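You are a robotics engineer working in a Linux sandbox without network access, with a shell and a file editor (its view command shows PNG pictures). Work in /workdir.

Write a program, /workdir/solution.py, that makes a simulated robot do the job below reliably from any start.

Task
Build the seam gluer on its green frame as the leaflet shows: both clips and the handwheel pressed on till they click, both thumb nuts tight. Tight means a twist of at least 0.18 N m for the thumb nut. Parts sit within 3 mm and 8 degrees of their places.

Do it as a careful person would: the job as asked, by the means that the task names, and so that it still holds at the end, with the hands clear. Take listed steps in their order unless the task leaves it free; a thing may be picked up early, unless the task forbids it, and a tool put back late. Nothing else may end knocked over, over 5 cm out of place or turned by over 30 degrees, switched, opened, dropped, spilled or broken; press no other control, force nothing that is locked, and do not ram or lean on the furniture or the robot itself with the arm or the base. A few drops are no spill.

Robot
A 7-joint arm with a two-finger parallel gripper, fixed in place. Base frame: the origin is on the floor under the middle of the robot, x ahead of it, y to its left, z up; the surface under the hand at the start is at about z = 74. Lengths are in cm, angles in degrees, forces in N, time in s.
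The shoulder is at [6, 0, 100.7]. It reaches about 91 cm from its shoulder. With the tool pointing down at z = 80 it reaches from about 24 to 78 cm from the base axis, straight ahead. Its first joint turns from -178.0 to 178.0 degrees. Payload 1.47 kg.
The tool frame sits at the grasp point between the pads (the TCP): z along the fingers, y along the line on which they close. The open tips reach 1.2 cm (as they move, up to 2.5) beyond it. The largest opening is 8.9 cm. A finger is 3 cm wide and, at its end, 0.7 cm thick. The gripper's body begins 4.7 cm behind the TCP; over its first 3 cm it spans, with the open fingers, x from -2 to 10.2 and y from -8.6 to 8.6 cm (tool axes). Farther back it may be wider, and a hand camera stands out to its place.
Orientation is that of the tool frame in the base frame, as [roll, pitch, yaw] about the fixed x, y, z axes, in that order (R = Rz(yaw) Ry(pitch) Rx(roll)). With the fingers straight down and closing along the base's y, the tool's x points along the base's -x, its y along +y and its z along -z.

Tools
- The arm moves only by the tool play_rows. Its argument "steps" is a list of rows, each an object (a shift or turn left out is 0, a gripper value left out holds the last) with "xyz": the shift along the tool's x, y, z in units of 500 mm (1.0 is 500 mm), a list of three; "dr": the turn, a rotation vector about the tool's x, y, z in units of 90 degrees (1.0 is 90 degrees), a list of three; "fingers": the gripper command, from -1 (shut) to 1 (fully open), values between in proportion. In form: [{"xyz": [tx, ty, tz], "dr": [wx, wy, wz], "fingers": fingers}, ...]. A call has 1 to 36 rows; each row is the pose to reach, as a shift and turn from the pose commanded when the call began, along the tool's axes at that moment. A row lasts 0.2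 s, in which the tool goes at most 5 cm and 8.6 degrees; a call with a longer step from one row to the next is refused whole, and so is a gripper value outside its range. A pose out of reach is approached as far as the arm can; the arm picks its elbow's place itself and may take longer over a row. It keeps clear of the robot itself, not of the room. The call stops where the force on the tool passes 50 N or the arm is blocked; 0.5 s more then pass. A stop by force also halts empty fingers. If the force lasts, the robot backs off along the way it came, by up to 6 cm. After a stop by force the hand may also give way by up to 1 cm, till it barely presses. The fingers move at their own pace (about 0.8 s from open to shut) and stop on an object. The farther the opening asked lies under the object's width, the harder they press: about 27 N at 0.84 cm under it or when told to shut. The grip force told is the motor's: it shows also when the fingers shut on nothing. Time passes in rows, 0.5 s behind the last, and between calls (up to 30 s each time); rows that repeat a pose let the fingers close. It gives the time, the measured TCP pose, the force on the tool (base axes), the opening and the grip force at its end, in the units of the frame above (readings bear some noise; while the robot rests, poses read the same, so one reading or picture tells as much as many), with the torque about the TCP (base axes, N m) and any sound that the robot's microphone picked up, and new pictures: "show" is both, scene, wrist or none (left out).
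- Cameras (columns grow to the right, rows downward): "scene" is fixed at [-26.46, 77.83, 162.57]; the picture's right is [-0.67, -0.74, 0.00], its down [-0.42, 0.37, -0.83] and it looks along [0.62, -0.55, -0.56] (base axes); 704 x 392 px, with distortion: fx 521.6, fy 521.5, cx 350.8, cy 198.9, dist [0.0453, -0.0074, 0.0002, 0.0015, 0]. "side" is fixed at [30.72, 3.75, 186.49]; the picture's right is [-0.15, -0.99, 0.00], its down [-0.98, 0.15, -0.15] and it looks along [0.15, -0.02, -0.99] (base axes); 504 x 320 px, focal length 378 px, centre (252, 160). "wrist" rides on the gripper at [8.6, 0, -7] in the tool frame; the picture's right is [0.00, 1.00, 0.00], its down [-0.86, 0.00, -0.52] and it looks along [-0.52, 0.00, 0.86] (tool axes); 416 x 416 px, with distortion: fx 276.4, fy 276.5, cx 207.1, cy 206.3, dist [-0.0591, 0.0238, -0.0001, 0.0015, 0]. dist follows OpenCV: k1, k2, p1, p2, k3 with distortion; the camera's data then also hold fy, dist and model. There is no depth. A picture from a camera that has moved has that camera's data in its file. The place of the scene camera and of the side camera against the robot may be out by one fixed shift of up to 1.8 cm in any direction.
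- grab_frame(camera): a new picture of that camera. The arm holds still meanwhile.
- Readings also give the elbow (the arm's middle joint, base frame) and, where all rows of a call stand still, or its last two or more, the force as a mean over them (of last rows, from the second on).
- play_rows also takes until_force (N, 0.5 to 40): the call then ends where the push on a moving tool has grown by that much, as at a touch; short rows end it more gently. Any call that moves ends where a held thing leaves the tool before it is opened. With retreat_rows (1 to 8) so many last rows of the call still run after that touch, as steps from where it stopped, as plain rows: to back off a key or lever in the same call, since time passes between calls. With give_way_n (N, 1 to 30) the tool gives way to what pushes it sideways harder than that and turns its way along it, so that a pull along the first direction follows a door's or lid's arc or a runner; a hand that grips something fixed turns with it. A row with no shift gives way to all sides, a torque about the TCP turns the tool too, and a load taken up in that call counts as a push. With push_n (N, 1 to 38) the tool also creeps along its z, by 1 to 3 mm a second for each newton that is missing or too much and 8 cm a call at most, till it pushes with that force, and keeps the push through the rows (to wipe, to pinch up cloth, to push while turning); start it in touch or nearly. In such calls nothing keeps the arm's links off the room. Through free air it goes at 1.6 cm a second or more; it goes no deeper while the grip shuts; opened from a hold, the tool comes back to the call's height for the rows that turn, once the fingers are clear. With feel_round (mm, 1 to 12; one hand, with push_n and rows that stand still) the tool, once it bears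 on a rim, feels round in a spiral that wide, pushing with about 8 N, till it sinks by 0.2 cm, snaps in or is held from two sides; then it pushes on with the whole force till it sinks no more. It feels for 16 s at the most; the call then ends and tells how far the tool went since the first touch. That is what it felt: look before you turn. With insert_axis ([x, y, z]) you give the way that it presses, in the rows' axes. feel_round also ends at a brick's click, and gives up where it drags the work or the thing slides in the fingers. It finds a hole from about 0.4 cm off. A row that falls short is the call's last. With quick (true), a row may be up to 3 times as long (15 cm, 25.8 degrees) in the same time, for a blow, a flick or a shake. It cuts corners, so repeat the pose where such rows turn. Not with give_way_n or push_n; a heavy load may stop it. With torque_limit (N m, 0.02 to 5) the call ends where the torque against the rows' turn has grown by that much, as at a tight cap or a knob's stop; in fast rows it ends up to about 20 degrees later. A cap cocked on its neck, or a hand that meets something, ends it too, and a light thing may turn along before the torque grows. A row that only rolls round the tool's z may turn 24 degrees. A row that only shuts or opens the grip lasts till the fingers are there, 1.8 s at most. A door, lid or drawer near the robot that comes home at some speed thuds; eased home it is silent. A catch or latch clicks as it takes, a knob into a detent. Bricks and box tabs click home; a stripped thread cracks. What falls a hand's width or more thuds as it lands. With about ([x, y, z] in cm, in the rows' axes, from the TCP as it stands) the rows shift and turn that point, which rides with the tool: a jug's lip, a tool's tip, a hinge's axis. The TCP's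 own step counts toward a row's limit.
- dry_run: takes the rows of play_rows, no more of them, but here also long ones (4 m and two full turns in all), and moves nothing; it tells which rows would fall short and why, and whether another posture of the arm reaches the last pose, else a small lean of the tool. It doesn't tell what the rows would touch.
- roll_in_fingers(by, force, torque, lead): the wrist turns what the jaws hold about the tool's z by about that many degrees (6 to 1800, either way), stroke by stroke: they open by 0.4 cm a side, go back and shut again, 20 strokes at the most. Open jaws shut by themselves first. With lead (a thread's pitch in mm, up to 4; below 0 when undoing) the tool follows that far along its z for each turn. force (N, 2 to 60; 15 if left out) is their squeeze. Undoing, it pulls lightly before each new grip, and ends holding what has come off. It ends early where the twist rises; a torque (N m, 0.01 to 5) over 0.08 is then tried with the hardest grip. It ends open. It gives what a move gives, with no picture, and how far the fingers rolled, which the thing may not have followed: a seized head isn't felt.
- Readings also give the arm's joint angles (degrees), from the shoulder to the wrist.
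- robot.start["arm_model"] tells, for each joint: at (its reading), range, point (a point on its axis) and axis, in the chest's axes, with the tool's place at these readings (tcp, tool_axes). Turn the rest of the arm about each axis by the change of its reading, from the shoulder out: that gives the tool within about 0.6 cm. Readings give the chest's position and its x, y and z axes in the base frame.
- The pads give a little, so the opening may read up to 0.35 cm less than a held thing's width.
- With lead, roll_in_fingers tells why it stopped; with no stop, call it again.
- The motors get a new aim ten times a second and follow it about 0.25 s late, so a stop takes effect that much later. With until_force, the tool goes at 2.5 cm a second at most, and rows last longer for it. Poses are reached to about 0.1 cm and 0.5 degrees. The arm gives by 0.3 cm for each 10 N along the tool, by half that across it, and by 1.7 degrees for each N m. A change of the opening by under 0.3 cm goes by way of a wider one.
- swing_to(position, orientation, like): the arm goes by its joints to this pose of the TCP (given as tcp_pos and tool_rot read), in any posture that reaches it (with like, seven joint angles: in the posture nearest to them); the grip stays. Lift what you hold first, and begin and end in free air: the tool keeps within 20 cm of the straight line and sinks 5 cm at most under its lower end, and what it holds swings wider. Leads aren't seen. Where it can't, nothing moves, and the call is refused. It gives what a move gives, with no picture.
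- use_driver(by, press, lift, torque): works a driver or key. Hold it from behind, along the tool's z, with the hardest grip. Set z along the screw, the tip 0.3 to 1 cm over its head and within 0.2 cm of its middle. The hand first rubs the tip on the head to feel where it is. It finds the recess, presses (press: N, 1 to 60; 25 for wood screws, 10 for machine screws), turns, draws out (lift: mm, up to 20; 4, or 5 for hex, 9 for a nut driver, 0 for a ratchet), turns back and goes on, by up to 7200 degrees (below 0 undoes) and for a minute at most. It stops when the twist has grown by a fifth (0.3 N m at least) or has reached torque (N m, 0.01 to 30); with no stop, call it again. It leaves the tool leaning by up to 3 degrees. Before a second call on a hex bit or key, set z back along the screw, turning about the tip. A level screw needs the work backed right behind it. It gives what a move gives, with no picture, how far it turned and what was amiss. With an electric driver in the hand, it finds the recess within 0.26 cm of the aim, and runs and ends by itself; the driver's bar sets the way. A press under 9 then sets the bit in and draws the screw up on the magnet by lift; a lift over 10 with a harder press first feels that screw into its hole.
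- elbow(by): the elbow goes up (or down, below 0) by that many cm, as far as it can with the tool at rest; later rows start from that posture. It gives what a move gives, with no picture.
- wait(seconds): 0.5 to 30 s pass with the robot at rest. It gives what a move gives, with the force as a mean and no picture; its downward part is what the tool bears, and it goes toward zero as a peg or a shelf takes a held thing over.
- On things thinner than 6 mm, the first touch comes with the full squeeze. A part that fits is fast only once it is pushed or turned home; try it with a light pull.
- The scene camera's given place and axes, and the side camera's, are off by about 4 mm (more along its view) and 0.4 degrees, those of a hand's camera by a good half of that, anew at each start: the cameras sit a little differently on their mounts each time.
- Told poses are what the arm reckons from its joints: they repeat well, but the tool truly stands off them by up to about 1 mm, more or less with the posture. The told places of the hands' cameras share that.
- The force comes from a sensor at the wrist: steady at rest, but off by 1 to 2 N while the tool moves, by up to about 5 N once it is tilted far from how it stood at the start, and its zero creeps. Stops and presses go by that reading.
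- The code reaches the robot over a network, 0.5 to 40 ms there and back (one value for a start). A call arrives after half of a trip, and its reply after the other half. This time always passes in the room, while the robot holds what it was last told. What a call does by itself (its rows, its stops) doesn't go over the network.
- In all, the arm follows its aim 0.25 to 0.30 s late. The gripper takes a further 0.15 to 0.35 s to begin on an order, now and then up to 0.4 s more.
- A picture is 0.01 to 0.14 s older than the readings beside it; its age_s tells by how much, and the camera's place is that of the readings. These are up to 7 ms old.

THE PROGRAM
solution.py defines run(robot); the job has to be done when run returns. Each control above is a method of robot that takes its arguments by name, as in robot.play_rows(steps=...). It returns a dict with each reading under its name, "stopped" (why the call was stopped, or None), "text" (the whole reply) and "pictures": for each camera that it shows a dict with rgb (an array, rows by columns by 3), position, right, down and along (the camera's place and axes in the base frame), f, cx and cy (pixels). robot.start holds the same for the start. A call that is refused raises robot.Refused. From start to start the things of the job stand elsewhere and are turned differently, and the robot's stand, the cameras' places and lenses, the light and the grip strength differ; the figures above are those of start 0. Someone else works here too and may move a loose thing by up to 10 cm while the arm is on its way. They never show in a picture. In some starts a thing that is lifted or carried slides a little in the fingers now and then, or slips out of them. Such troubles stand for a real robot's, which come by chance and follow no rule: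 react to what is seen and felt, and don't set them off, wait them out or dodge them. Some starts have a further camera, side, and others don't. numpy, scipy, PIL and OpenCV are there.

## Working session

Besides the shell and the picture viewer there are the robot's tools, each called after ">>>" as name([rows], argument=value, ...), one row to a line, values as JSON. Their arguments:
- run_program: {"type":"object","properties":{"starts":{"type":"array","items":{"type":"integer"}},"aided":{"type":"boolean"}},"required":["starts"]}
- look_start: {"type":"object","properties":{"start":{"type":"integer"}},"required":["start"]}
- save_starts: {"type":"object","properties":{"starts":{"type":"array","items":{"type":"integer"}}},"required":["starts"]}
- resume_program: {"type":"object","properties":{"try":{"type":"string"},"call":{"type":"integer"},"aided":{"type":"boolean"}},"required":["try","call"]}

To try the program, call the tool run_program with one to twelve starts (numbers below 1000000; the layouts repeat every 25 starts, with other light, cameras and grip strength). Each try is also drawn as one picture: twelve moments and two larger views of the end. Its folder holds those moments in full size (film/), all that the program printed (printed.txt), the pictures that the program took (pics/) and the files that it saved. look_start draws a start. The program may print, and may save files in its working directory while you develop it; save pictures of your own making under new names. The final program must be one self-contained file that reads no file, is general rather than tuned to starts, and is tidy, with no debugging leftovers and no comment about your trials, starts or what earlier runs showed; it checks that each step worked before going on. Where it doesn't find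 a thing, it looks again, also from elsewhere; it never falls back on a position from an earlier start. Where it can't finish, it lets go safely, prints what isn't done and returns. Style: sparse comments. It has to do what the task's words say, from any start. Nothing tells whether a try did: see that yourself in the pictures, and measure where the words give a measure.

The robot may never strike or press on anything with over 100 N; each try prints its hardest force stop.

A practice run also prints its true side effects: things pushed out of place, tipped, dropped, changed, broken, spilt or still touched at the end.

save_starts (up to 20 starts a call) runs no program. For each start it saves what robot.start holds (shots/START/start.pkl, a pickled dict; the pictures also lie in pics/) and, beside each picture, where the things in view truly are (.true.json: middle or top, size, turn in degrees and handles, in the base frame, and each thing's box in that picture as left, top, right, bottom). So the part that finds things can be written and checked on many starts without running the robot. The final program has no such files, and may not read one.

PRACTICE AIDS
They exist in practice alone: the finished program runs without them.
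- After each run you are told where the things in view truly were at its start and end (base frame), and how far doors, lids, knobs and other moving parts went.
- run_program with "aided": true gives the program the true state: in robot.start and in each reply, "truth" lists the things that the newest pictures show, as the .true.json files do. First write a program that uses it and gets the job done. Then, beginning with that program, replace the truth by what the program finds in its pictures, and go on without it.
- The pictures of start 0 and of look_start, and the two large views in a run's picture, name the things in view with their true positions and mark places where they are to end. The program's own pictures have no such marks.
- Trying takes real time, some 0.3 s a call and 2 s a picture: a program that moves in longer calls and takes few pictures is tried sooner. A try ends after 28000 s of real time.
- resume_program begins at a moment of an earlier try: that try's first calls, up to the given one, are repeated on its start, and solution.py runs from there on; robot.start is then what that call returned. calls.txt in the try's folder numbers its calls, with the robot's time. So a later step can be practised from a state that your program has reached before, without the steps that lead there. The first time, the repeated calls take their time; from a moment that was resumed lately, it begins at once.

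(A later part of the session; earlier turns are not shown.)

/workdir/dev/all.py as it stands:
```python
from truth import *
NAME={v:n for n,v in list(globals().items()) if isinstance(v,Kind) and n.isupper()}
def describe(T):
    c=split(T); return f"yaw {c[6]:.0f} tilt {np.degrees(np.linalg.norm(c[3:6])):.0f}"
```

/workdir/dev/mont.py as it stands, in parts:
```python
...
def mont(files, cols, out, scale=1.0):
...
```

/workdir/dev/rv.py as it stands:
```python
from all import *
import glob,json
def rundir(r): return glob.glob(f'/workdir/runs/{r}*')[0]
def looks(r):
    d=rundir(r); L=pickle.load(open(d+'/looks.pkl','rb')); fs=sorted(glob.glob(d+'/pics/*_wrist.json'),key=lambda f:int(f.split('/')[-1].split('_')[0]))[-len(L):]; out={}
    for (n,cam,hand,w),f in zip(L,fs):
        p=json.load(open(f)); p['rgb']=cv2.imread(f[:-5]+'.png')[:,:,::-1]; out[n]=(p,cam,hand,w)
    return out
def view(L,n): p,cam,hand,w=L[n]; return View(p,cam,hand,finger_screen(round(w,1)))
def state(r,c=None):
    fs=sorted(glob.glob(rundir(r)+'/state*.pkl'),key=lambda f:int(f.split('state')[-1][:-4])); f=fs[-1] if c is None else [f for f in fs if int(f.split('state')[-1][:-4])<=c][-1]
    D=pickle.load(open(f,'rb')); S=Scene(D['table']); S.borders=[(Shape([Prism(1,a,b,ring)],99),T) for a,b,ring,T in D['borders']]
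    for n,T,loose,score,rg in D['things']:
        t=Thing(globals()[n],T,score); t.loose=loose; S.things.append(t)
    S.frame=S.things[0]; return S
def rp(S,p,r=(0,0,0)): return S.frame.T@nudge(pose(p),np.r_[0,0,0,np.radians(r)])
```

```bash
cd /workdir/runs; d=$(ls -d 028_start5*); sed -n '/MOUNT BLOCK (0, 7.42/,/#500 /p' $d/log.txt | cut -c1-220 | grep -v "look$" | head -130; cat $d/printed.txt | tail -30
```

```text
== MOUNT BLOCK (0, 7.42, 9.67) after call 364 real 1292 robot 891
  plan BLOCK at [41.24 19.99 75.03] cost 0.6 pick [-15.81  26.68   3.67] yaw -34.7 tilt [-0.   0.1] w1.92 G[0.   0.   3.64] put [-0.    7.42 13.31] yaw -0.1 tilt [ 0. -0.] drop 0.0 direct
   #365 t880 play 10  -> [-15.8   26.61  10.6 ] yaw -34.8 tilt [-0.3  0.1] F[ 0.4 -0.1  0.3] w5.48 q[20  0 41 64] 
  confirm 0.75 moved [ 0.   -0.02 -0.03] 179.5 T-E [-0.04  0.03 -0.01]
  plan BLOCK at [41.24 19.97 75.01] cost 0.6 pick [-15.82  26.66   3.64] yaw -34.2 tilt [-0. -0.] w1.92 G[0.   0.   3.64] put [-0.    7.42 13.31] yaw -0.1 tilt [ 0. -0.] drop 0.0 direct
   #367 t883 play 1  -> [-15.88  26.64  10.63] yaw -34.3 tilt [ 0.1 -0.2] F[0.2 0.  0.4] w3.40 q[20  1 40 63] 
   #368 t886 play 12 {'until_force': 6} -> [-15.83  26.68   4.64] yaw -34.3 tilt [ 0.1 -0.1] F[ 0.1 -0.1  0.4] w3.36 q[19 -5 30 68] 
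   #369 t888 play 6 {'until_force': 5} -> [-15.84  26.7    3.58] yaw -34.3 tilt [ 0.1 -0.1] F[ 0.2 -0.3  0.6] w3.36 q[18 -6 28 69] 
   #370 t889 play 2  -> [-15.83  26.7    3.58] yaw -34.3 tilt [ 0.1 -0.1] F[ 0.3 -0.1  0.6] w1.92 q[18 -6 28 69] 
   #371 t891 play 5  -> [-15.81  26.66  10.7 ] yaw -34.3 tilt [ 0.1 -0.1] F[ 0.4 -0.1  0.5] w1.92 q[20  1 41 63] 
   #372 t894 play 11  -> [ 0.06  7.38 17.15] yaw -0.4 tilt [ 0.1 -0.1] F[ 0.4 -0.1  0.5] w1.92 q[ 3 -1 56  2] 
  held 0.45 slid [-0.06 -0.07  0.61] 2.1 | firm [ 0.31 -0.08  0.  ] | loose 0.70 [-0.06 -0.07  0.61] 2.1 T-E [0.09 0.01 0.05]
   #374 t895 play 1  -> [-0.01  7.52 17.75] yaw -0.4 tilt [-1.9 -0.6] F[ 0.4 -0.3  0.5] w1.92 q[ 3 -3 56  4] 
  held 0.67 slid [ 0. -0. -0.] 0.1 | firm [ 0.01 -0.   -0.  ] | loose 0.69 [ 0.01 -0.01 -0.01] 0.7 T-E [0.07 0.11 0.07]
   #376 t896 play 1  -> [-0.01  7.52 17.73] yaw -0.4 tilt [-1.9 -0.6] F[ 0.3 -0.1  0.3] w1.92 q[ 3 -3 56  4] 
  aim -> tool [-0.02  7.49 13.86] yaw -0.5 tilt [-1.9 -0.7] drop 0.0
   #377 t900 play 17 {'until_force': 7} -> [-0.03  7.49 13.82] yaw -0.4 tilt [-2.1 -0.5] F[-1.5 -1.8  1.5] w1.92 q[ 3 -4 50  4] 
   #378 t901 play 2  -> [-0.03  7.51 13.72] yaw -0.4 tilt [-2.1 -0.5] F[ 0.6 -0.3  0.4] w2.48 q[ 3 -4 50  4] 
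   #379 t903 play 5  -> [ 0.03  7.53 20.79] yaw -0.4 tilt [-2.  -0.5] F[ 0.5 -0.1  0.1] w2.48 q[ 3 -3 61  4] 
  inspect ok 0.74 free 0.74 [ 0.   -0.04 -0.12] 1.9 T-E [0.09 0.01 0.02]
  OFF PAN [-0.4  -0.07  0.33]
== MOUNT CLIP (0, -7.42, 11.83) after call 380 real 1337 robot 934
  plan CLIP at [ 71.13 -21.46  74.69] cost 0.5 pick [ 14.17 -14.71   2.98] yaw -72.6 tilt [ 0.1 -0.1] w1.80 G[0.   0.   2.96] put [ 0.   -7.42 14.79] yaw -0.1 tilt [ 0. -0.] drop 0.0 direct
   #381 t906 play 10  -> [ 14.25 -14.68  10.11] yaw -72.4 tilt [-0.1 -0.1] F[ 0.6 -0.3  0.7] w5.48 q[-8  7 68 51] 
  confirm 0.83 moved [-0.03  0.08 -0.02] 179.9 
  plan CLIP at [ 71.11 -21.38  74.67] cost 0.5 pick [ 14.14 -14.62   2.96] yaw -72.5 tilt [-0. -0.] w1.80 G[0.   0.   2.96] put [ 0.   -7.42 14.79] yaw -0.1 tilt [ 0. -0.] drop 0.0 direct
   #383 t908 play 1  -> [ 14.18 -14.61   9.96] yaw -72.4 tilt [ 0.  -0.1] F[ 0.4 -0.2  0.3] w3.28 q[-8  7 68 51] 
   #384 t911 play 13 {'until_force': 6} -> [ 14.16 -14.6    3.91] yaw -72.4 tilt [ 0.  -0.1] F[ 0.1 -0.3  0.5] w3.28 q[-8  8 61 51] 
   #385 t912 play 5 {'until_force': 5} -> [ 14.16 -14.59   2.88] yaw -72.4 tilt [ 0.  -0.1] F[ 0.5 -0.2  0.5] w3.28 q[-8  8 60 51] 
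   #386 t914 play 2  -> [ 14.16 -14.59   2.88] yaw -72.4 tilt [ 0.  -0.1] F[ 0.4 -0.3  0.5] w1.80 q[-8  8 60 51] 
   #387 t915 play 5  -> [ 14.17 -14.64   9.97] yaw -72.4 tilt [-0.  0.] F[ 0.4 -0.2  0.4] w1.80 q[-8  7 68 51] 
   #388 t919 play 14  -> [ 0.01 -7.36 16.52] yaw -0.0 tilt [0.3 0.3] F[ 0.3 -0.1  0.8] w1.80 q[  1   0  57 -15] 
  held 0.70 slid [-0.01 -0.02 -0.  ] 0.1 | firm [-0.02 -0.04 -0.  ] | loose 0.71 [-0.02 -0.04 -0.  ] 0.4 
   #390 t920 play 1  -> [-0.04 -7.35 16.44] yaw -0.1 tilt [-0.  -0.1] F[ 0.3 -0.3  0.3] w1.80 q[  1   0  56 -15] 
  aim -> tool [-0.01 -7.41 14.71] yaw -0.1 tilt [ 0.1 -0. ] drop 0.0
   #391 t922 play 6 {'until_force': 7} -> [ 0.01 -7.36 15.15] yaw -0.1 tilt [-0.  -0.1] F[ 0.1 -0.3  0.3] w1.80 q[  1   0  54 -15] 
   #392 t924 play 9 {'until_force': 25} -> [-0.06 -7.43 14.71] yaw -0.1 tilt [ 0. -0.] F[-6.1  0.4 11.5] w1.80 q[  1   0  54 -15] heard: snap
   #393 t925 play 4  -> [-0.06 -7.43 14.72] yaw -0.1 tilt [-0.1  0. ] F[-1.7 -1.1  3.2] w1.80 q[  1   0  54 -15] 
   #394 t926 play 2  -> [ 0.01 -7.34 14.59] yaw -0.1 tilt [-0.1  0. ] F[ 0.2 -0.2  0.8] w2.40 q[  1   0  54 -15] 
   #395 t928 play 5  -> [-0.03 -7.42 21.67] yaw -0.1 tilt [-0.1  0. ] F[ 0.2 -0.1  0.5] w2.40 q[  1   0  64 -15] 
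  OFF PAN [-0.4  -0.07  0.33]
== MOUNT CLIP (0, 7.42, 11.83) after call 396 real 1373 robot 970
  plan CLIP at [ 71.71 -31.98  74.68] cost 4.6 pick [ 14.69 -25.18   2.6 ] yaw -30.3 tilt [-3.2 -5.5] w4.80 G[0.   0.08 2.59] put [ 0.    7.5  14.42] yaw -90.1 tilt [-6.  0.] drop 0.0 direct
   #397 t931 play 7  -> [ 14.74 -25.09   9.51] yaw -30.5 tilt [-3.  -5.5] F[ 0.5 -0.1  0.3] w6.28 q[-6  5 64  3] 
  confirm 0.77 moved [-0.02  0.04 -0.01] 0.4 T-E [0.01 0.05 0.03]
  plan CLIP at [ 71.69 -31.95  74.67] cost 4.7 pick [ 14.68 -25.15   2.59] yaw -30.2 tilt [-3.  -5.2] w4.80 G[0.   0.08 2.59] put [ 0.    7.5  14.42] yaw -90.1 tilt [-6.  0.] drop 0.0 direct
   #399 t933 play 1  -> [ 14.71 -25.14   9.47] yaw -30.4 tilt [-2.8 -5.1] F[ 0.4 -0.1  0.3] w6.28 q[-6  5 66  3] 
   #400 t936 play 12 {'until_force': 6} -> [ 14.62 -25.11   3.53] yaw -30.5 tilt [-2.8 -5.1] F[ 0.3 -0.2  0.4] w6.28 q[-5  5 59  3] 
   #401 t938 play 6 {'until_force': 5} -> [ 14.68 -25.14   2.51] yaw -30.5 tilt [-2.8 -5.1] F[ 0.3 -0.1  0.3] w6.28 q[-5  5 58  3] 
   #402 t940 play 2  -> [ 14.68 -25.14   2.54] yaw -30.5 tilt [-2.8 -5.1] F[ 0.4 -0.2  0.2] w4.80 q[-5  5 58  3] 
   #403 t941 play 5  -> [ 14.67 -25.21   9.55] yaw -30.5 tilt [-2.8 -5.1] F[0.2 0.  0.3] w4.80 q[-6  5 66  3] 
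   #404 t944 play 13  -> [ 5.07 -4.92 19.41] yaw -63.7 tilt [ 0.1 -0.2] F[1.4 1.2 2.2] w0.00 q[-10   4  64  49] heard: thud | stopped in row 10: the held thing left the tool; the commanded pose is now the measured one
  MISHAP a move fell short (stopped in row 10: the held thing left the tool; the commanded pose is now the measured one)
  LOOK FOR CLIP
   #405 t945 play 3  -> [  7.81 -12.62  21.52] yaw -85.8 tilt [-0.2 -0. ] F[ 0.8 -0.5  1. ] w8.64 q[-15   8  72  63] 
   #407 t948 play 10  -> [ 10.04 -10.81  21.46] yaw -15.7 tilt [-0.1  0. ] F[0.1 0.  0.4] w8.88 q[-3  2 74 -1] 
   #409 t950 play 10  -> [ 8.95 -8.08 21.54] yaw 54.4 tilt [0. 0.] F[ 0.2 -0.3  0.6] w8.88 q[  9  -5  72 -66] 
  stray [  9.77 -19.91   1.32] r[ 85.1 -10.1 -28.4] 0.71 T-E [0.06 0.09 0.05];
   #411 t964 play 24  -> [  8.17 -22.76  19.52] yaw -124.5 tilt [0.2 0.1] F[ 0.1 -0.3  0.5] w8.88 q[-23  16  77  90] 
   #413 t966 play 9  -> [ 10.31 -21.84  19.46] yaw -58.8 tilt [-0.1  0.2] F[ 0.1 -0.3  0.5] w8.88 q[-11   8  80  30] 
   #415 t969 play 10  -> [ 11.43 -19.3   19.46] yaw 10.9 tilt [-0.3  0. ] F[ 0.1 -0.2  0.4] w8.88 q[  0  -1  79 -33] 
   #417 t972 play 9  -> [ 10.09 -18.15  19.48] yaw 75.9 tilt [-0.3 -0. ] F[0.2 0.  0.5] w8.88 q[ 11  -8  76 -94] 
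  stray [  9.81 -19.76   1.34] r[ 85.2  -9.8 -28.9] 0.69 T-E [ 0.02 -0.06  0.03];
  plan CLIP at [ 66.48 -27.14  75.37] cost 25.8 pick [  9.94 -20.34   3.67] yaw -24.8 tilt [-2.7  7.1] w1.40 G[-0.1  2.3  0.7] put [-21.17 -13.54   3.21] yaw 60.0 tilt [ 5.2 -3. ] drop 0.0 STAGE
   #419 t1005 play 15  -> [ 10.22 -19.72  10.63] yaw -25.1 tilt [-2.6  7.1] F[ 0.1 -0.1  1.1] w5.48 q[-8  2 76  2] 
  confirm 0.81 moved [-0.05 -0.02  0.  ] 0.1 T-E [ 0.07 -0.04  0.03]
  plan CLIP at [ 66.43 -27.16  75.37] cost 25.8 pick [  9.89 -20.36   3.67] yaw -24.8 tilt [-2.7  7.1] w1.40 G[-0.1  2.3  0.7] put [-21.17 -13.54   3.21] yaw 60.0 tilt [ 5.2 -3. ] drop 0.0 STAGE
   #421 t1033 play 1  -> [ 10.22 -19.72  10.64] yaw -25.0 tilt [-2.6  7. ] F[0.1 0.1 1. ] w2.88 q[-8  2 76  2] 
   #422 t1036 play 13 {'until_force': 6} -> [  9.97 -20.26   4.69] yaw -25.0 tilt [-2.6  7. ] F[ 0.1 -0.1  0.8] w2.88 q[-8  2 69  2] 
   #423 t1038 play 6 {'until_force': 5} -> [  9.88 -20.37   3.62] yaw -25.0 tilt [-2.6  7. ] F[ 0.2 -0.3  1.2] w2.88 q[-8  2 68  2] 
   #424 t1039 play 2  -> [  9.88 -20.37   3.61] yaw -25.0 tilt [-2.6  7. ] F[0.2 0.1 0.9] w1.40 q[-8  2 68  2] 
   #425 t1041 play 5  -> [ 10.13 -19.73  10.67] yaw -25.0 tilt [-2.6  7. ] F[0.4 0.  0.4] w1.40 q[-8  2 76  2] 
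   #426 t1045 play 18  -> [-21.22 -13.65   8.18] yaw 60.0 tilt [ 5.4 -2.7] F[-0.3 -0.2  0.1] w1.40 q[ -13    8   37 -103] 
  held 0.70 slid [0. 0. 0.] 0.0 | firm [0.01 0.   0.  ] | loose 0.76 [-0.01 -0.01  0.02] 0.8 T-E [0.   0.08 0.06]
   #428 t1046 play 1  -> [-21.18 -13.63   8.21] yaw 60.0 tilt [ 5.4 -2.7] F[ 0.  -0.1  0. ] w1.40 q[ -13    8   37 -103] 
  aim -> tool [-21.17 -13.54   3.15] yaw 59.9 tilt [ 5.3 -2.9] drop 0.0
   #429 t1051 play 21 {'until_force': 7} -> [-21.15 -13.67   3.16] yaw 60.0 tilt [ 5.1 -2.9] F[ 0.1 -0.2  0.6] w1.40 q[ -12   15   27 -109] stopped in row 21: '
   #430 t1053 play 2  -> [-21.15 -13.67   3.16] yaw 60.0 tilt [ 5.1 -2.9] F[-0.1  0.1  0.3] w1.92 q[ -12   15   27 -109] 
   #431 t1054 play 5  -> [-21.19 -13.64  10.17] yaw 60.0 tilt [ 5.1 -3. ] F[ 0.1 -0.2  0.3] w1.92 q[ -13    6   40 -102] 
   #432 t1056 play 8  -> [-21.19 -13.62  19.49] yaw 60.0 tilt [ 5.1 -3. ] F[-0.2  0.   0.2] w1.92 q[-12   2  58 -97] 
  LOOK FOR CLIP
   #433 t1062 play 23  -> [-21.71 -15.83  19.46] yaw -104.1 tilt [-0.2  0. ] F[0.3 0.1 0.2] w8.88 q[11  4 57 63] 
   #435 t1064 play 10  -> [-18.99 -14.88  19.53] yaw -34.0 tilt [-0.3 -0.1] F[0.2 0.  0.7] w8.88 q[ 4  1 57 -1] 
   #437 t1067 play 10  -> [-19.11 -11.92  19.51] yaw 36.2 tilt [-0.1 -0.1] F[0.1 0.  0.3] w8.88 q[ -3  -1  57 -66] 
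  stray [-21.72 -13.13   0.92] r[81.3 47.1 46.7] 0.74 T-E [ 0.05 -0.05  0.03];
   #439 t1073 play 23  -> [-22.83 -15.27  19.46] yaw -134.0 tilt [0.3 0.1] F[-0.2 -0.1  0.5] w8.88 q[17  7 58 90] 
   #441 t1076 play 9  -> [-20.15 -15.87  19.49] yaw -68.9 tilt [-0.1  0.2] F[0.  0.1 0.7] w8.88 q[ 9  2 57 31] 
   #443 t1078 play 10  -> [-18.63 -13.41  19.52] yaw 1.0 tilt [-0.1 -0. ] F[0.  0.1 0.7] w8.88 q[  2   1  57 -33] 
   #445 t1081 play 9  -> [-20.12 -11.12  19.49] yaw 66.2 tilt [0.  0.1] F[0.1 0.  0.3] w8.88 q[ -3  -1  58 -95] 
  stray [-21.67 -13.17   0.93] r[79.7 46.5 46.6] 0.79 T-E [-0.01  0.   -0.  ];
  plan CLIP at [ 35.91 -20.2   74.9 ] cost 17.7 pick [-19.39 -14.46   3.39] yaw -30.3 tilt [18.1 32.1] w4.80 G[-0.    2.42  2.66] put [-23.21 -14.67   2.67] yaw 30.0 tilt [ 26. -45.] drop 0.1 STAGE
   #447 t1087 play 18  -> [-19.39 -14.4   10.37] yaw -30.3 tilt [18.1 31.9] F[-0.3  0.   1.3] w6.28 q[-6  0 85 -3] 
  confirm 0.67 moved [-0.07  0.01 -0.04] 1.3 T-E [ 0.06 -0.01  0.03]
  plan CLIP at [ 35.84 -20.19  74.87] cost 18.0 pick [-19.76 -14.3    3.32] yaw -30.0 tilt [15. 26.] w4.80 G[-0.    2.42  2.28] put [-23.01 -14.54   2.72] yaw 30.0 tilt [ 26. -45.] drop 0.0 STAGE
   #449 t1089 play 1  -> [-19.74 -14.24  10.33] yaw -30.1 tilt [15.  26.1] F[-0.4  0.   1.5] w6.28 q[-6  0 77 -3] 
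   #450 t1092 play 13 {'until_force': 6} -> [-19.75 -14.28   4.31] yaw -30.1 tilt [15. 26.] F[-0.3 -0.1  1.5] w6.28 q[-3 -1 68 -3] 
   #451 t1094 play 5 {'until_force': 5} -> [-19.74 -14.33   3.28] yaw -30.1 tilt [15. 26.] F[-0.3  0.1  1.5] w6.28 q[-3  0 67 -3] 
   #452 t1096 play 2  -> [-19.73 -14.34   3.29] yaw -30.1 tilt [15. 26.] F[-0.4 -0.3  1.5] w4.80 q[-3  0 67 -3] 
   #453 t1097 play 5  -> [-19.81 -14.26  10.35] yaw -30.1 tilt [15. 26.] F[-0.3 -0.2  1. ] w4.80 q[-3 -1 76 -3] 
   #454 t1102 play 19  -> [-22.94 -14.55   7.85] yaw 29.7 tilt [ 25.9 -45. ] F[-0.6  0.9 -1.8] w4.80 q[ -68   73   64 -151] 
  held 0.79 slid [-0.01  0.   -0.01] 0.1 | firm [-0.01  0.01 -0.02] | loose 0.79 [-0.02  0.01 -0.01] 0.3 T-E [-0.11  0.01  0.06]
   #456 t1103 play 1  -> [-22.95 -14.53   7.83] yaw 29.6 tilt [ 25.9 -44.8] F[-0.9  0.4 -1.8] w4.80 q[ -68   73   64 -151] 
  aim -> tool [-22.95 -14.53   2.77] yaw 29.9 tilt [ 26. -45.] drop 0.0
   #457 t1108 play 21 {'until_force': 7} -> [-22.95 -14.55   2.74] yaw 30.0 tilt [ 26.  -45.3] F[-1.7  1.1  1.8] w4.80 q[ -58   85   75 -162] 
   #458 t1109 play 4  -> [-22.93 -14.55   2.76] yaw 29.9 tilt [ 25.8 -45.1] F[-0.7  0.1 -1.2] w4.80 q[ -58   85   75 -162] 
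   #459 t1110 play 2  -> [-22.93 -14.55   2.76] yaw 29.9 tilt [ 25.8 -45.1] F[-0.8  0.1 -1.7] w5.40 q[ -58   85   75 -162] 
   #460 t1112 play 5  -> [-22.99 -14.57   9.78] yaw 29.9 tilt [ 25.9 -45.2] F[-0.9  0.2 -1.7] w5.40 q[ -72   64   56 -145] 
   #461 t1114 play 9  -> [-22.99 -14.61  19.54] yaw 29.9 tilt [ 25.8 -45.1] F[-1.   0.4 -1.5] w5.40 q[ -51   39   52 -115] 
  LOOK FOR CLIP
   #462 t1120 play 25  -> [-21.69 -15.91  19.53] yaw -103.8 tilt [ 0.3 -0.1] F[ 0.2 -0.1  0.8] w8.88 q[ 6  2 57 64] 
   #464 t1122 play 10  -> [-19.01 -14.89  19.46] yaw -33.9 tilt [0.2 0.1] F[ 0.3 -0.6  0.7] w8.88 q[-1  0 57  0] 
   #466 t1125 play 10  -> [-19.13 -12.    19.47] yaw 36.2 tilt [ 0.1 -0. ] F[ 0.  -0.1  0.6] w8.88 q[ -7  -2  57 -65] 
  stray [-21.2  -13.47   0.03] r[ -0.5  -0.3 -59.7] 0.85 ;
   #468 t1132 play 23  -> [-22.97 -15.21  19.48] yaw -134.1 tilt [-0.1 -0.1] F[-0.1  0.1  0.5] w8.88 q[13  6 58 92] 
   #470 t1134 play 9  -> [-20.33 -15.83  19.55] yaw -69.0 tilt [-0.   0.1] F[ 0.  -0.1  0.7] w8.88 q[ 5  2 57 32] 
   #472 t1137 play 10  -> [-18.75 -13.41  19.53] yaw 1.0 tilt [ 0.1 -0.1] F[0.  0.  0.6] w8.88 q[ -1   0  57 -33] 
   #474 t1139 play 9  -> [-20.2  -11.16  19.43] yaw 66.1 tilt [0.3 0.2] F[ 0.3 -0.3  0.4] w8.88 q[ -6  -2  58 -94] 
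  stray [-21.22 -13.44   0.  ] r[  0.    0.  -59.9] 0.88 ;
  plan CLIP at [ 35.75 -20.12  74.67] cost 0.6 pick [-21.21 -13.44   2.96] yaw -60.0 tilt [0. 0.] w1.80 G[0.   0.   2.96] put [-0.    7.42 14.79] yaw -0.1 tilt [ 0. -0.] drop 0.0 direct
   #476 t1145 play 17  -> [-21.17 -13.44   9.91] yaw -60.2 tilt [ 0.1 -0.2] F[ 0.  -0.1  1.1] w5.48 q[ 5  2 39 25] 
  confirm 0.84 moved [-0.01 -0.05 -0.  ] 0.1 
  plan CLIP at [ 35.75 -20.17  74.67] cost 0.6 pick [-21.22 -13.49   2.96] yaw -60.0 tilt [0. 0.] w1.80 G[0.   0.   2.96] put [-0.    7.42 14.79] yaw -0.1 tilt [ 0. -0.] drop 0.0 direct
   #478 t1146 play 1  -> [-21.23 -13.53  10.04] yaw -60.1 tilt [ 0.1 -0.2] F[ 0.1 -0.2  0.6] w3.28 q[ 5  1 39 25] 
   #479 t1150 play 13 {'until_force': 6} -> [-21.23 -13.49   3.98] yaw -60.1 tilt [ 0.1 -0.2] F[ 0.1 -0.1  0.8] w3.28 q[ 4  0 26 26] 
   #480 t1151 play 5 {'until_force': 5} -> [-21.27 -13.51   2.98] yaw -60.1 tilt [ 0.1 -0.2] F[-0.2 -0.2  0.6] w3.28 q[ 4  0 24 26] 
   #481 t1153 play 2  -> [-21.27 -13.51   2.99] yaw -60.1 tilt [ 0.1 -0.2] F[-0.1 -0.1  1. ] w1.80 q[ 4  0 24 26] 
   #482 t1154 play 5  -> [-21.25 -13.44  10.  ] yaw -60.0 tilt [ 0.1 -0.2] F[ 0.2 -0.1  0.5] w1.80 q[ 4  1 39 25] 
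   #483 t1158 play 12  -> [ 0.02  7.5  16.44] yaw 0.1 tilt [0.4 0. ] F[0.1 0.1 0.6] w1.80 q[22 -5 55  4] 
  held 0.71 slid [-0.02  0.02 -0.  ] 0.3 | firm [-0.04  0.05 -0.  ] | loose 0.72 [-0.05  0.04  0.01] 0.4 T-E [0.08 0.01 0.06]
   #485 t1158 play 1  -> [ 0.01  7.48 16.6 ] yaw -0.0 tilt [ 0.3 -0. ] F[ 0.  -0.2  0.7] w1.80 q[22 -5 55  4] 
the grip on the low bronze bearing failed; trying again
the low bronze bearing isn't where it was; trying again
injected drop; trying again
injected drop; trying again
a move fell short (stopped in row 8: the held thing left the tool; the commanded pose is now the measured one); trying again
injected drop; trying again
injected drop; trying again
a move fell short (stopped in row 10: the held thing left the tool; the commanded pose is now the measured one); trying again
the orange clip doesn't go in; trying again
the orange clip doesn't go in; trying again
the orange clip doesn't go in; trying again
the orange clip has slid too far; trying again
the orange clip has slid too far; trying again
the orange clip doesn't go in; trying again
the orange clip has slid too far; trying again
the orange clip doesn't go in; trying again
the orange clip has slid too far; trying again
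the orange clip has slid too far; trying again
```

View /workdir/runs/028_start5/film.png

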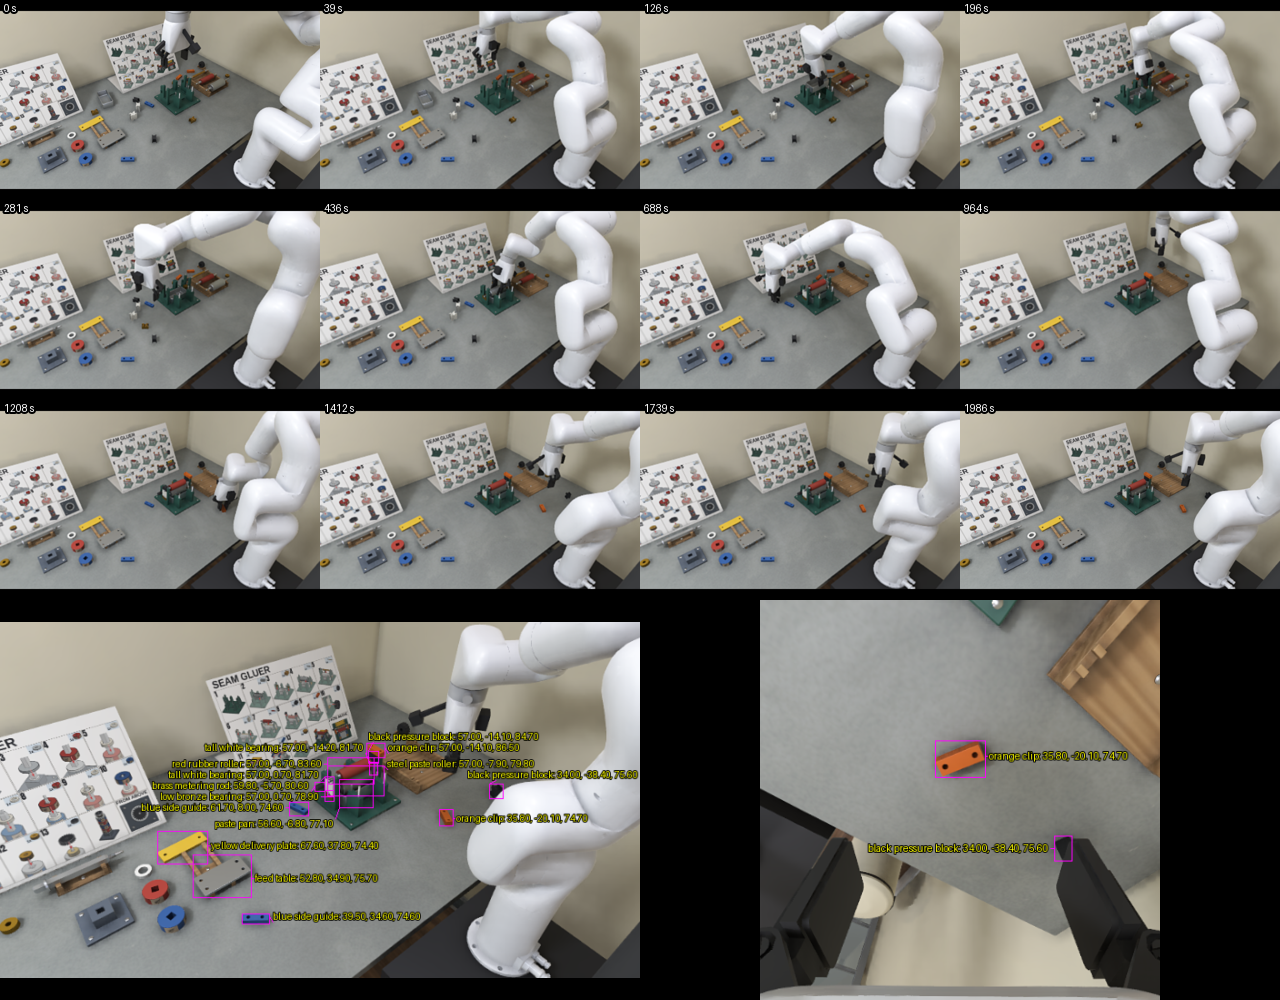

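```bash
cd /workdir/runs; d=$(ls -d 028_start5*); sed -n '/#485 /,/#510 /p' $d/log.txt | cut -c1-330 | grep -v "look$" | head -40; echo; sed -n '/#608 /,/#622 /p' $d/log.txt | cut -c1-250 | grep -v "look$"; cat ../dev/v1.py
```

```text
   #485 t1158 play 1  -> [ 0.01  7.48 16.6 ] yaw -0.0 tilt [ 0.3 -0. ] F[ 0.  -0.2  0.7] w1.80 q[22 -5 55  4] 
  aim -> tool [ 0.02  7.39 14.81] yaw 0.1 tilt [ 0.2 -0. ] drop 0.0
   #486 t1160 play 6 {'until_force': 7} -> [ 0.03  7.4  15.21] yaw -0.0 tilt [0.3 0.1] F[ 0.2 -0.5  0.8] w1.80 q[22 -6 53  5] 
   #487 t1163 play 9 {'until_force': 25} -> [ 0.03  7.42 14.78] yaw 0.0 tilt [ 0.3 -0. ] F[-5.2 -0.5 11.8] w1.80 q[21 -6 53  5] 
   #488 t1164 play 6 {'until_force': 25} -> [ 0.04  7.43 14.77] yaw 0.0 tilt [ 0.2 -0. ] F[-10.8  -0.8  22.8] w1.80 q[21 -6 53  5] 
   #489 t1166 play 5 {'until_force': 25} -> [ 0.15  7.43 14.49] yaw 0.0 tilt [ 0.2 -0.5] F[-11.   -0.5  26.5] w1.80 q[21 -6 52  5] 
   #490 t1167 play 4  -> [ 0.14  7.42 14.5 ] yaw 0.0 tilt [ 0.3 -0.4] F[-0.6 -0.3  5.4] w1.80 q[21 -6 52  5] 
   #491 t1169 play 3  -> [-0.11  7.4  16.3 ] yaw -0.0 tilt [0.2 0.3] F[ 0.1 -0.3  0.8] w1.80 q[21 -5 55  4] 
   #492 t1170 play 3  -> [ 0.11  7.4  16.64] yaw -0.0 tilt [-0.1 -0. ] F[0.2 0.  0.8] w1.80 q[21 -5 56  5] 
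  held 0.52 slid [-0.12  0.01 -0.33] 0.8 | firm [-0.32  0.02 -0.  ] | loose 0.73 [-0.12  0.01 -0.33] 0.8 T-E [0.03 0.05 0.01]
   #494 t1171 play 1  -> [ 0.11  7.33 16.27] yaw 0.5 tilt [ 0.  -0.6] F[ 0.  -0.3  0.4] w1.80 q[21 -5 54  4] 
  aim -> tool [ 0.11  7.4  14.49] yaw 0.1 tilt [ 0.2 -0.8] drop 0.0
   #495 t1172 play 6 {'until_force': 7} -> [ 0.09  7.37 14.91] yaw 0.5 tilt [ 0.  -0.6] F[ 0.1 -0.3  0.9] w1.80 q[21 -6 52  4] 
   #496 t1175 play 9 {'until_force': 25} -> [ 0.14  7.36 14.51] yaw 0.5 tilt [ 0.  -0.6] F[-5.5 -0.2 11.7] w1.80 q[21 -6 52  5] 
   #497 t1177 play 6 {'until_force': 25} -> [ 0.15  7.37 14.5 ] yaw 0.5 tilt [-0.1 -0.6] F[-10.7  -0.3  22.4] w1.80 q[21 -6 52  5] 
   #498 t1178 play 5 {'until_force': 25} -> [ 0.23  7.38 14.28] yaw 0.5 tilt [-0.1 -1.1] F[-12.   -1.2  28.1] w1.80 q[20 -6 51  5] 
   #499 t1180 play 4  -> [ 0.21  7.38 14.29] yaw 0.5 tilt [ 0.  -0.9] F[-0.8 -0.8  5.9] w1.80 q[20 -6 51  5] 
   #500 t1181 play 2  -> [ 0.01  7.46 15.92] yaw 0.0 tilt [ 0.3 -0.4] F[ 0.3 -0.2  0.8] w1.80 q[21 -5 54  4] 
   #501 t1182 play 3  -> [ 0.18  7.41 16.34] yaw -0.1 tilt [ 0.2 -1.1] F[ 0.4 -0.5  0.6] w1.80 q[20 -5 54  4] 
  held 0.58 slid [-0.21  0.01 -0.01] 0.1 | firm [-0.21  0.01 -0.01] | loose 0.68 [-0.11  0.   -0.16] 0.8 T-E [0.17 0.04 0.2 ]
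   #503 t1183 play 1  -> [ 0.34  7.41 16.31] yaw -0.1 tilt [ 0.2 -1. ] F[ 0.1 -0.3  0.4] w1.80 q[20 -5 54  4] 
  aim -> tool [ 0.32  7.42 14.48] yaw 0.0 tilt [ 0.2 -0.8] drop 0.0
   #504 t1184 play 6 {'until_force': 7} -> [ 0.35  7.4  15.12] yaw -0.1 tilt [ 0.2 -1.1] F[-0.1  0.4  3.4] w1.80 q[24 -7 52  6] 
   #505 t1187 play 9 {'until_force': 25} -> [ 0.46  7.42 15.08] yaw -0.1 tilt [ 0.1 -1.3] F[-5.9  0.1 20.7] w1.80 q[24 -7 52  6] 
   #506 t1189 play 6 {'until_force': 25} -> [ 0.62  7.41 14.96] yaw 0.0 tilt [-0.  -1.8] F[-6.6 -0.3 26.5] w1.80 q[24 -7 51  6] 
   #507 t1190 play 5 {'until_force': 25} -> [ 0.8   7.42 14.53] yaw 0.0 tilt [ 0.  -2.3] F[-4.2 -0.6 27.7] w1.80 q[24 -7 50  6] 
   #508 t1192 play 4  -> [ 0.65  7.43 14.54] yaw -0.1 tilt [ 0.2 -1.8] F[ 2.8 -0.3  7.2] w1.80 q[24 -7 50  6] 
   #509 t1193 play 2  -> [-0.01  7.33 15.73] yaw -0.1 tilt [0.3 0.1] F[-0.1 -0.2  0.4] w1.80 q[24 -6 54  5] 
  MISHAP the orange clip doesn't go in
   #510 t1194 play 4  -> [ 0.02  7.42 19.46] yaw -0.1 tilt [0.4 0.1] F[0.3 0.1 0.4] w1.80 q[24 -4 60  4] 

   #608 t1363 play 3  -> [ 0.15  7.43 16.02] yaw 0.0 tilt [ 0.1 -0.8] F[ 0.1 -0.3  0.7] w1.80 q[22 -6 53  5] 
   #609 t1364 play 3  -> [ 0.23  7.38 16.47] yaw 0.0 tilt [ 0.2 -1.6] F[ 0.2 -0.3  0.6] w1.80 q[22 -5 53  4] 
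  held 0.53 slid [-0.12 -0.01 -0.25] 1.4 | firm [-0.24 -0.   -0.01] | loose 0.72 [-0.12 -0.01 -0.25] 1.4 T-E [0.12 0.02 0.05]
   #611 t1365 play 1  -> [ 0.34  7.41 16.14] yaw -0.0 tilt [-0.  -2.9] F[ 0.1 -0.4  0.9] w1.80 q[22 -5 51  5] 
  aim -> tool [ 0.3   7.41 14.36] yaw 0.1 tilt [ 0.1 -2.8] drop 0.0
   #612 t1367 play 6 {'until_force': 7} -> [ 0.28  7.44 14.92] yaw -0.0 tilt [-0.  -2.7] F[-1.8 -0.4  3.2] w1.80 q[21 -6 49  5] 
   #613 t1370 play 9 {'until_force': 25} -> [ 0.29  7.42 14.31] yaw 0.0 tilt [ 0.  -2.5] F[-6.6 -0.1 10.2] w1.80 q[25 -7 48  6] 
   #614 t1371 play 6 {'until_force': 25} -> [ 0.31  7.42 14.28] yaw -0.0 tilt [ 0.  -2.5] F[-12.2  -0.1  21. ] w1.80 q[25 -8 48  6] 
   #615 t1373 play 5 {'until_force': 25} -> [ 0.31  7.42 14.26] yaw -0.0 tilt [-0.1 -2.9] F[-16.5  -1.   30.7] w1.80 q[25 -8 48  6] 
   #616 t1374 play 4  -> [ 0.29  7.42 14.26] yaw 0.0 tilt [-0.  -2.9] F[-4.  -0.6  6.4] w1.80 q[25 -7 48  6] 
   #617 t1375 play 2  -> [ 0.3   7.4  15.87] yaw 0.5 tilt [ 0.1 -2.9] F[ 0.1 -0.4  0.3] w1.80 q[25 -6 50  5] 
  MISHAP the orange clip doesn't go in
   #618 t1376 play 3  -> [ 0.3   7.41 19.28] yaw 0.5 tilt [ 0.1 -2.9] F[-0.1 -0.5  0.3] w1.80 q[25 -4 56  4] 
   #619 t1379 play 11  -> [-20.81 -13.68  12.4 ] yaw -29.8 tilt [-0.   0.1] F[-0.1 -0.3  0.6] w1.80 q[ 5  1 44 -5] heard: thud
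   #620 t1387 play 36 {'until_force': 4} -> [-20.74 -13.67   3.72] yaw -29.8 tilt [-0.1  0. ] F[ 0.1 -0.3  1.3] w1.80 q[ 5 -1 26 -4] stopped in row 36: '
   #621 t1389 play 2  -> [-20.74 -13.67   3.72] yaw -29.8 tilt [-0.1  0. ] F[ 0.  -0.3  0.9] w2.40 q[ 5 -1 26 -4] 
   #622 t1390 play 5  -> [-20.76 -13.62  10.7 ] yaw -29.8 tilt [-0.1  0. ] F[ 0.1 -0.6  0.7] w2.40 q[ 4  1 40 -5] 
from rv import *
import sys
ims=[]; C={}
for a in sys.argv[1:]:
    if '_' in a: L=C.setdefault(a,looks(a)); continue
    ims.append(L[int(a)][0]['rgb'][:,:,::-1])
mont(ims,3,'../out/m.png')
```

```bash
cd /workdir/dev; export OMP_NUM_THREADS=1; python - <<'E'
from rv import *
L=looks('028_start5')
ims=[]
for n in (382,389,398,420,448,455,477,484,493):
    im=L[n][0]['rgb'][:,:,::-1]
    ims.append(cv2.resize(im[150:330,118:298],None,fx=2.3,fy=2.3,interpolation=cv2.INTER_CUBIC))
mont(ims,3,'../out/m.png')
E
grep -l "INJECT" ../runs/*/log.txt; grep -c "STAGE" ../runs/02*/log.txt; grep "plan CLIP.*STAGE" ../runs/*/log.txt | cut -c1-150 | awk -F: '{print $1}' | uniq -c
```

```text
../runs/023_start0/log.txt
../runs/023_start1/log.txt
../runs/023_start7/log.txt
../runs/023_start9/log.txt
../runs/028_start3/log.txt
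../runs/028_start4/log.txt
../runs/028_start5/log.txt
../runs/028_start8/log.txt
../runs/020_start10/log.txt:0
../runs/021_start10/log.txt:2
../runs/022_start0/log.txt:12
../runs/022_start1/log.txt:24
../runs/022_start2/log.txt:0
../runs/022_start6/log.txt:22
../runs/023_start0/log.txt:19
../runs/023_start1/log.txt:4
../runs/023_start7/log.txt:0
../runs/023_start9/log.txt:8
../runs/024_start0/log.txt:18
../runs/024_start10/log.txt:0
../runs/024_start6/log.txt:6
../runs/024_start9/log.txt:0
../runs/026_start12/log.txt:2
../runs/026_start13/log.txt:0
../runs/026_start14/log.txt:0
../runs/026_start15/log.txt:24
../runs/027_start13/log.txt:2
../runs/027_start14/log.txt:6
../runs/027_start16/log.txt:2
../runs/027_start17/log.txt:10
../runs/028_start3/log.txt:5
../runs/028_start4/log.txt:10
../runs/028_start5/log.txt:6
../runs/028_start8/log.txt:0
      4 ../runs/013_start2/log.txt
     24 ../runs/022_start1/log.txt
     16 ../runs/024_start0/log.txt
      4 ../runs/028_start4/log.txt
      4 ../runs/028_start5/log.txt
```

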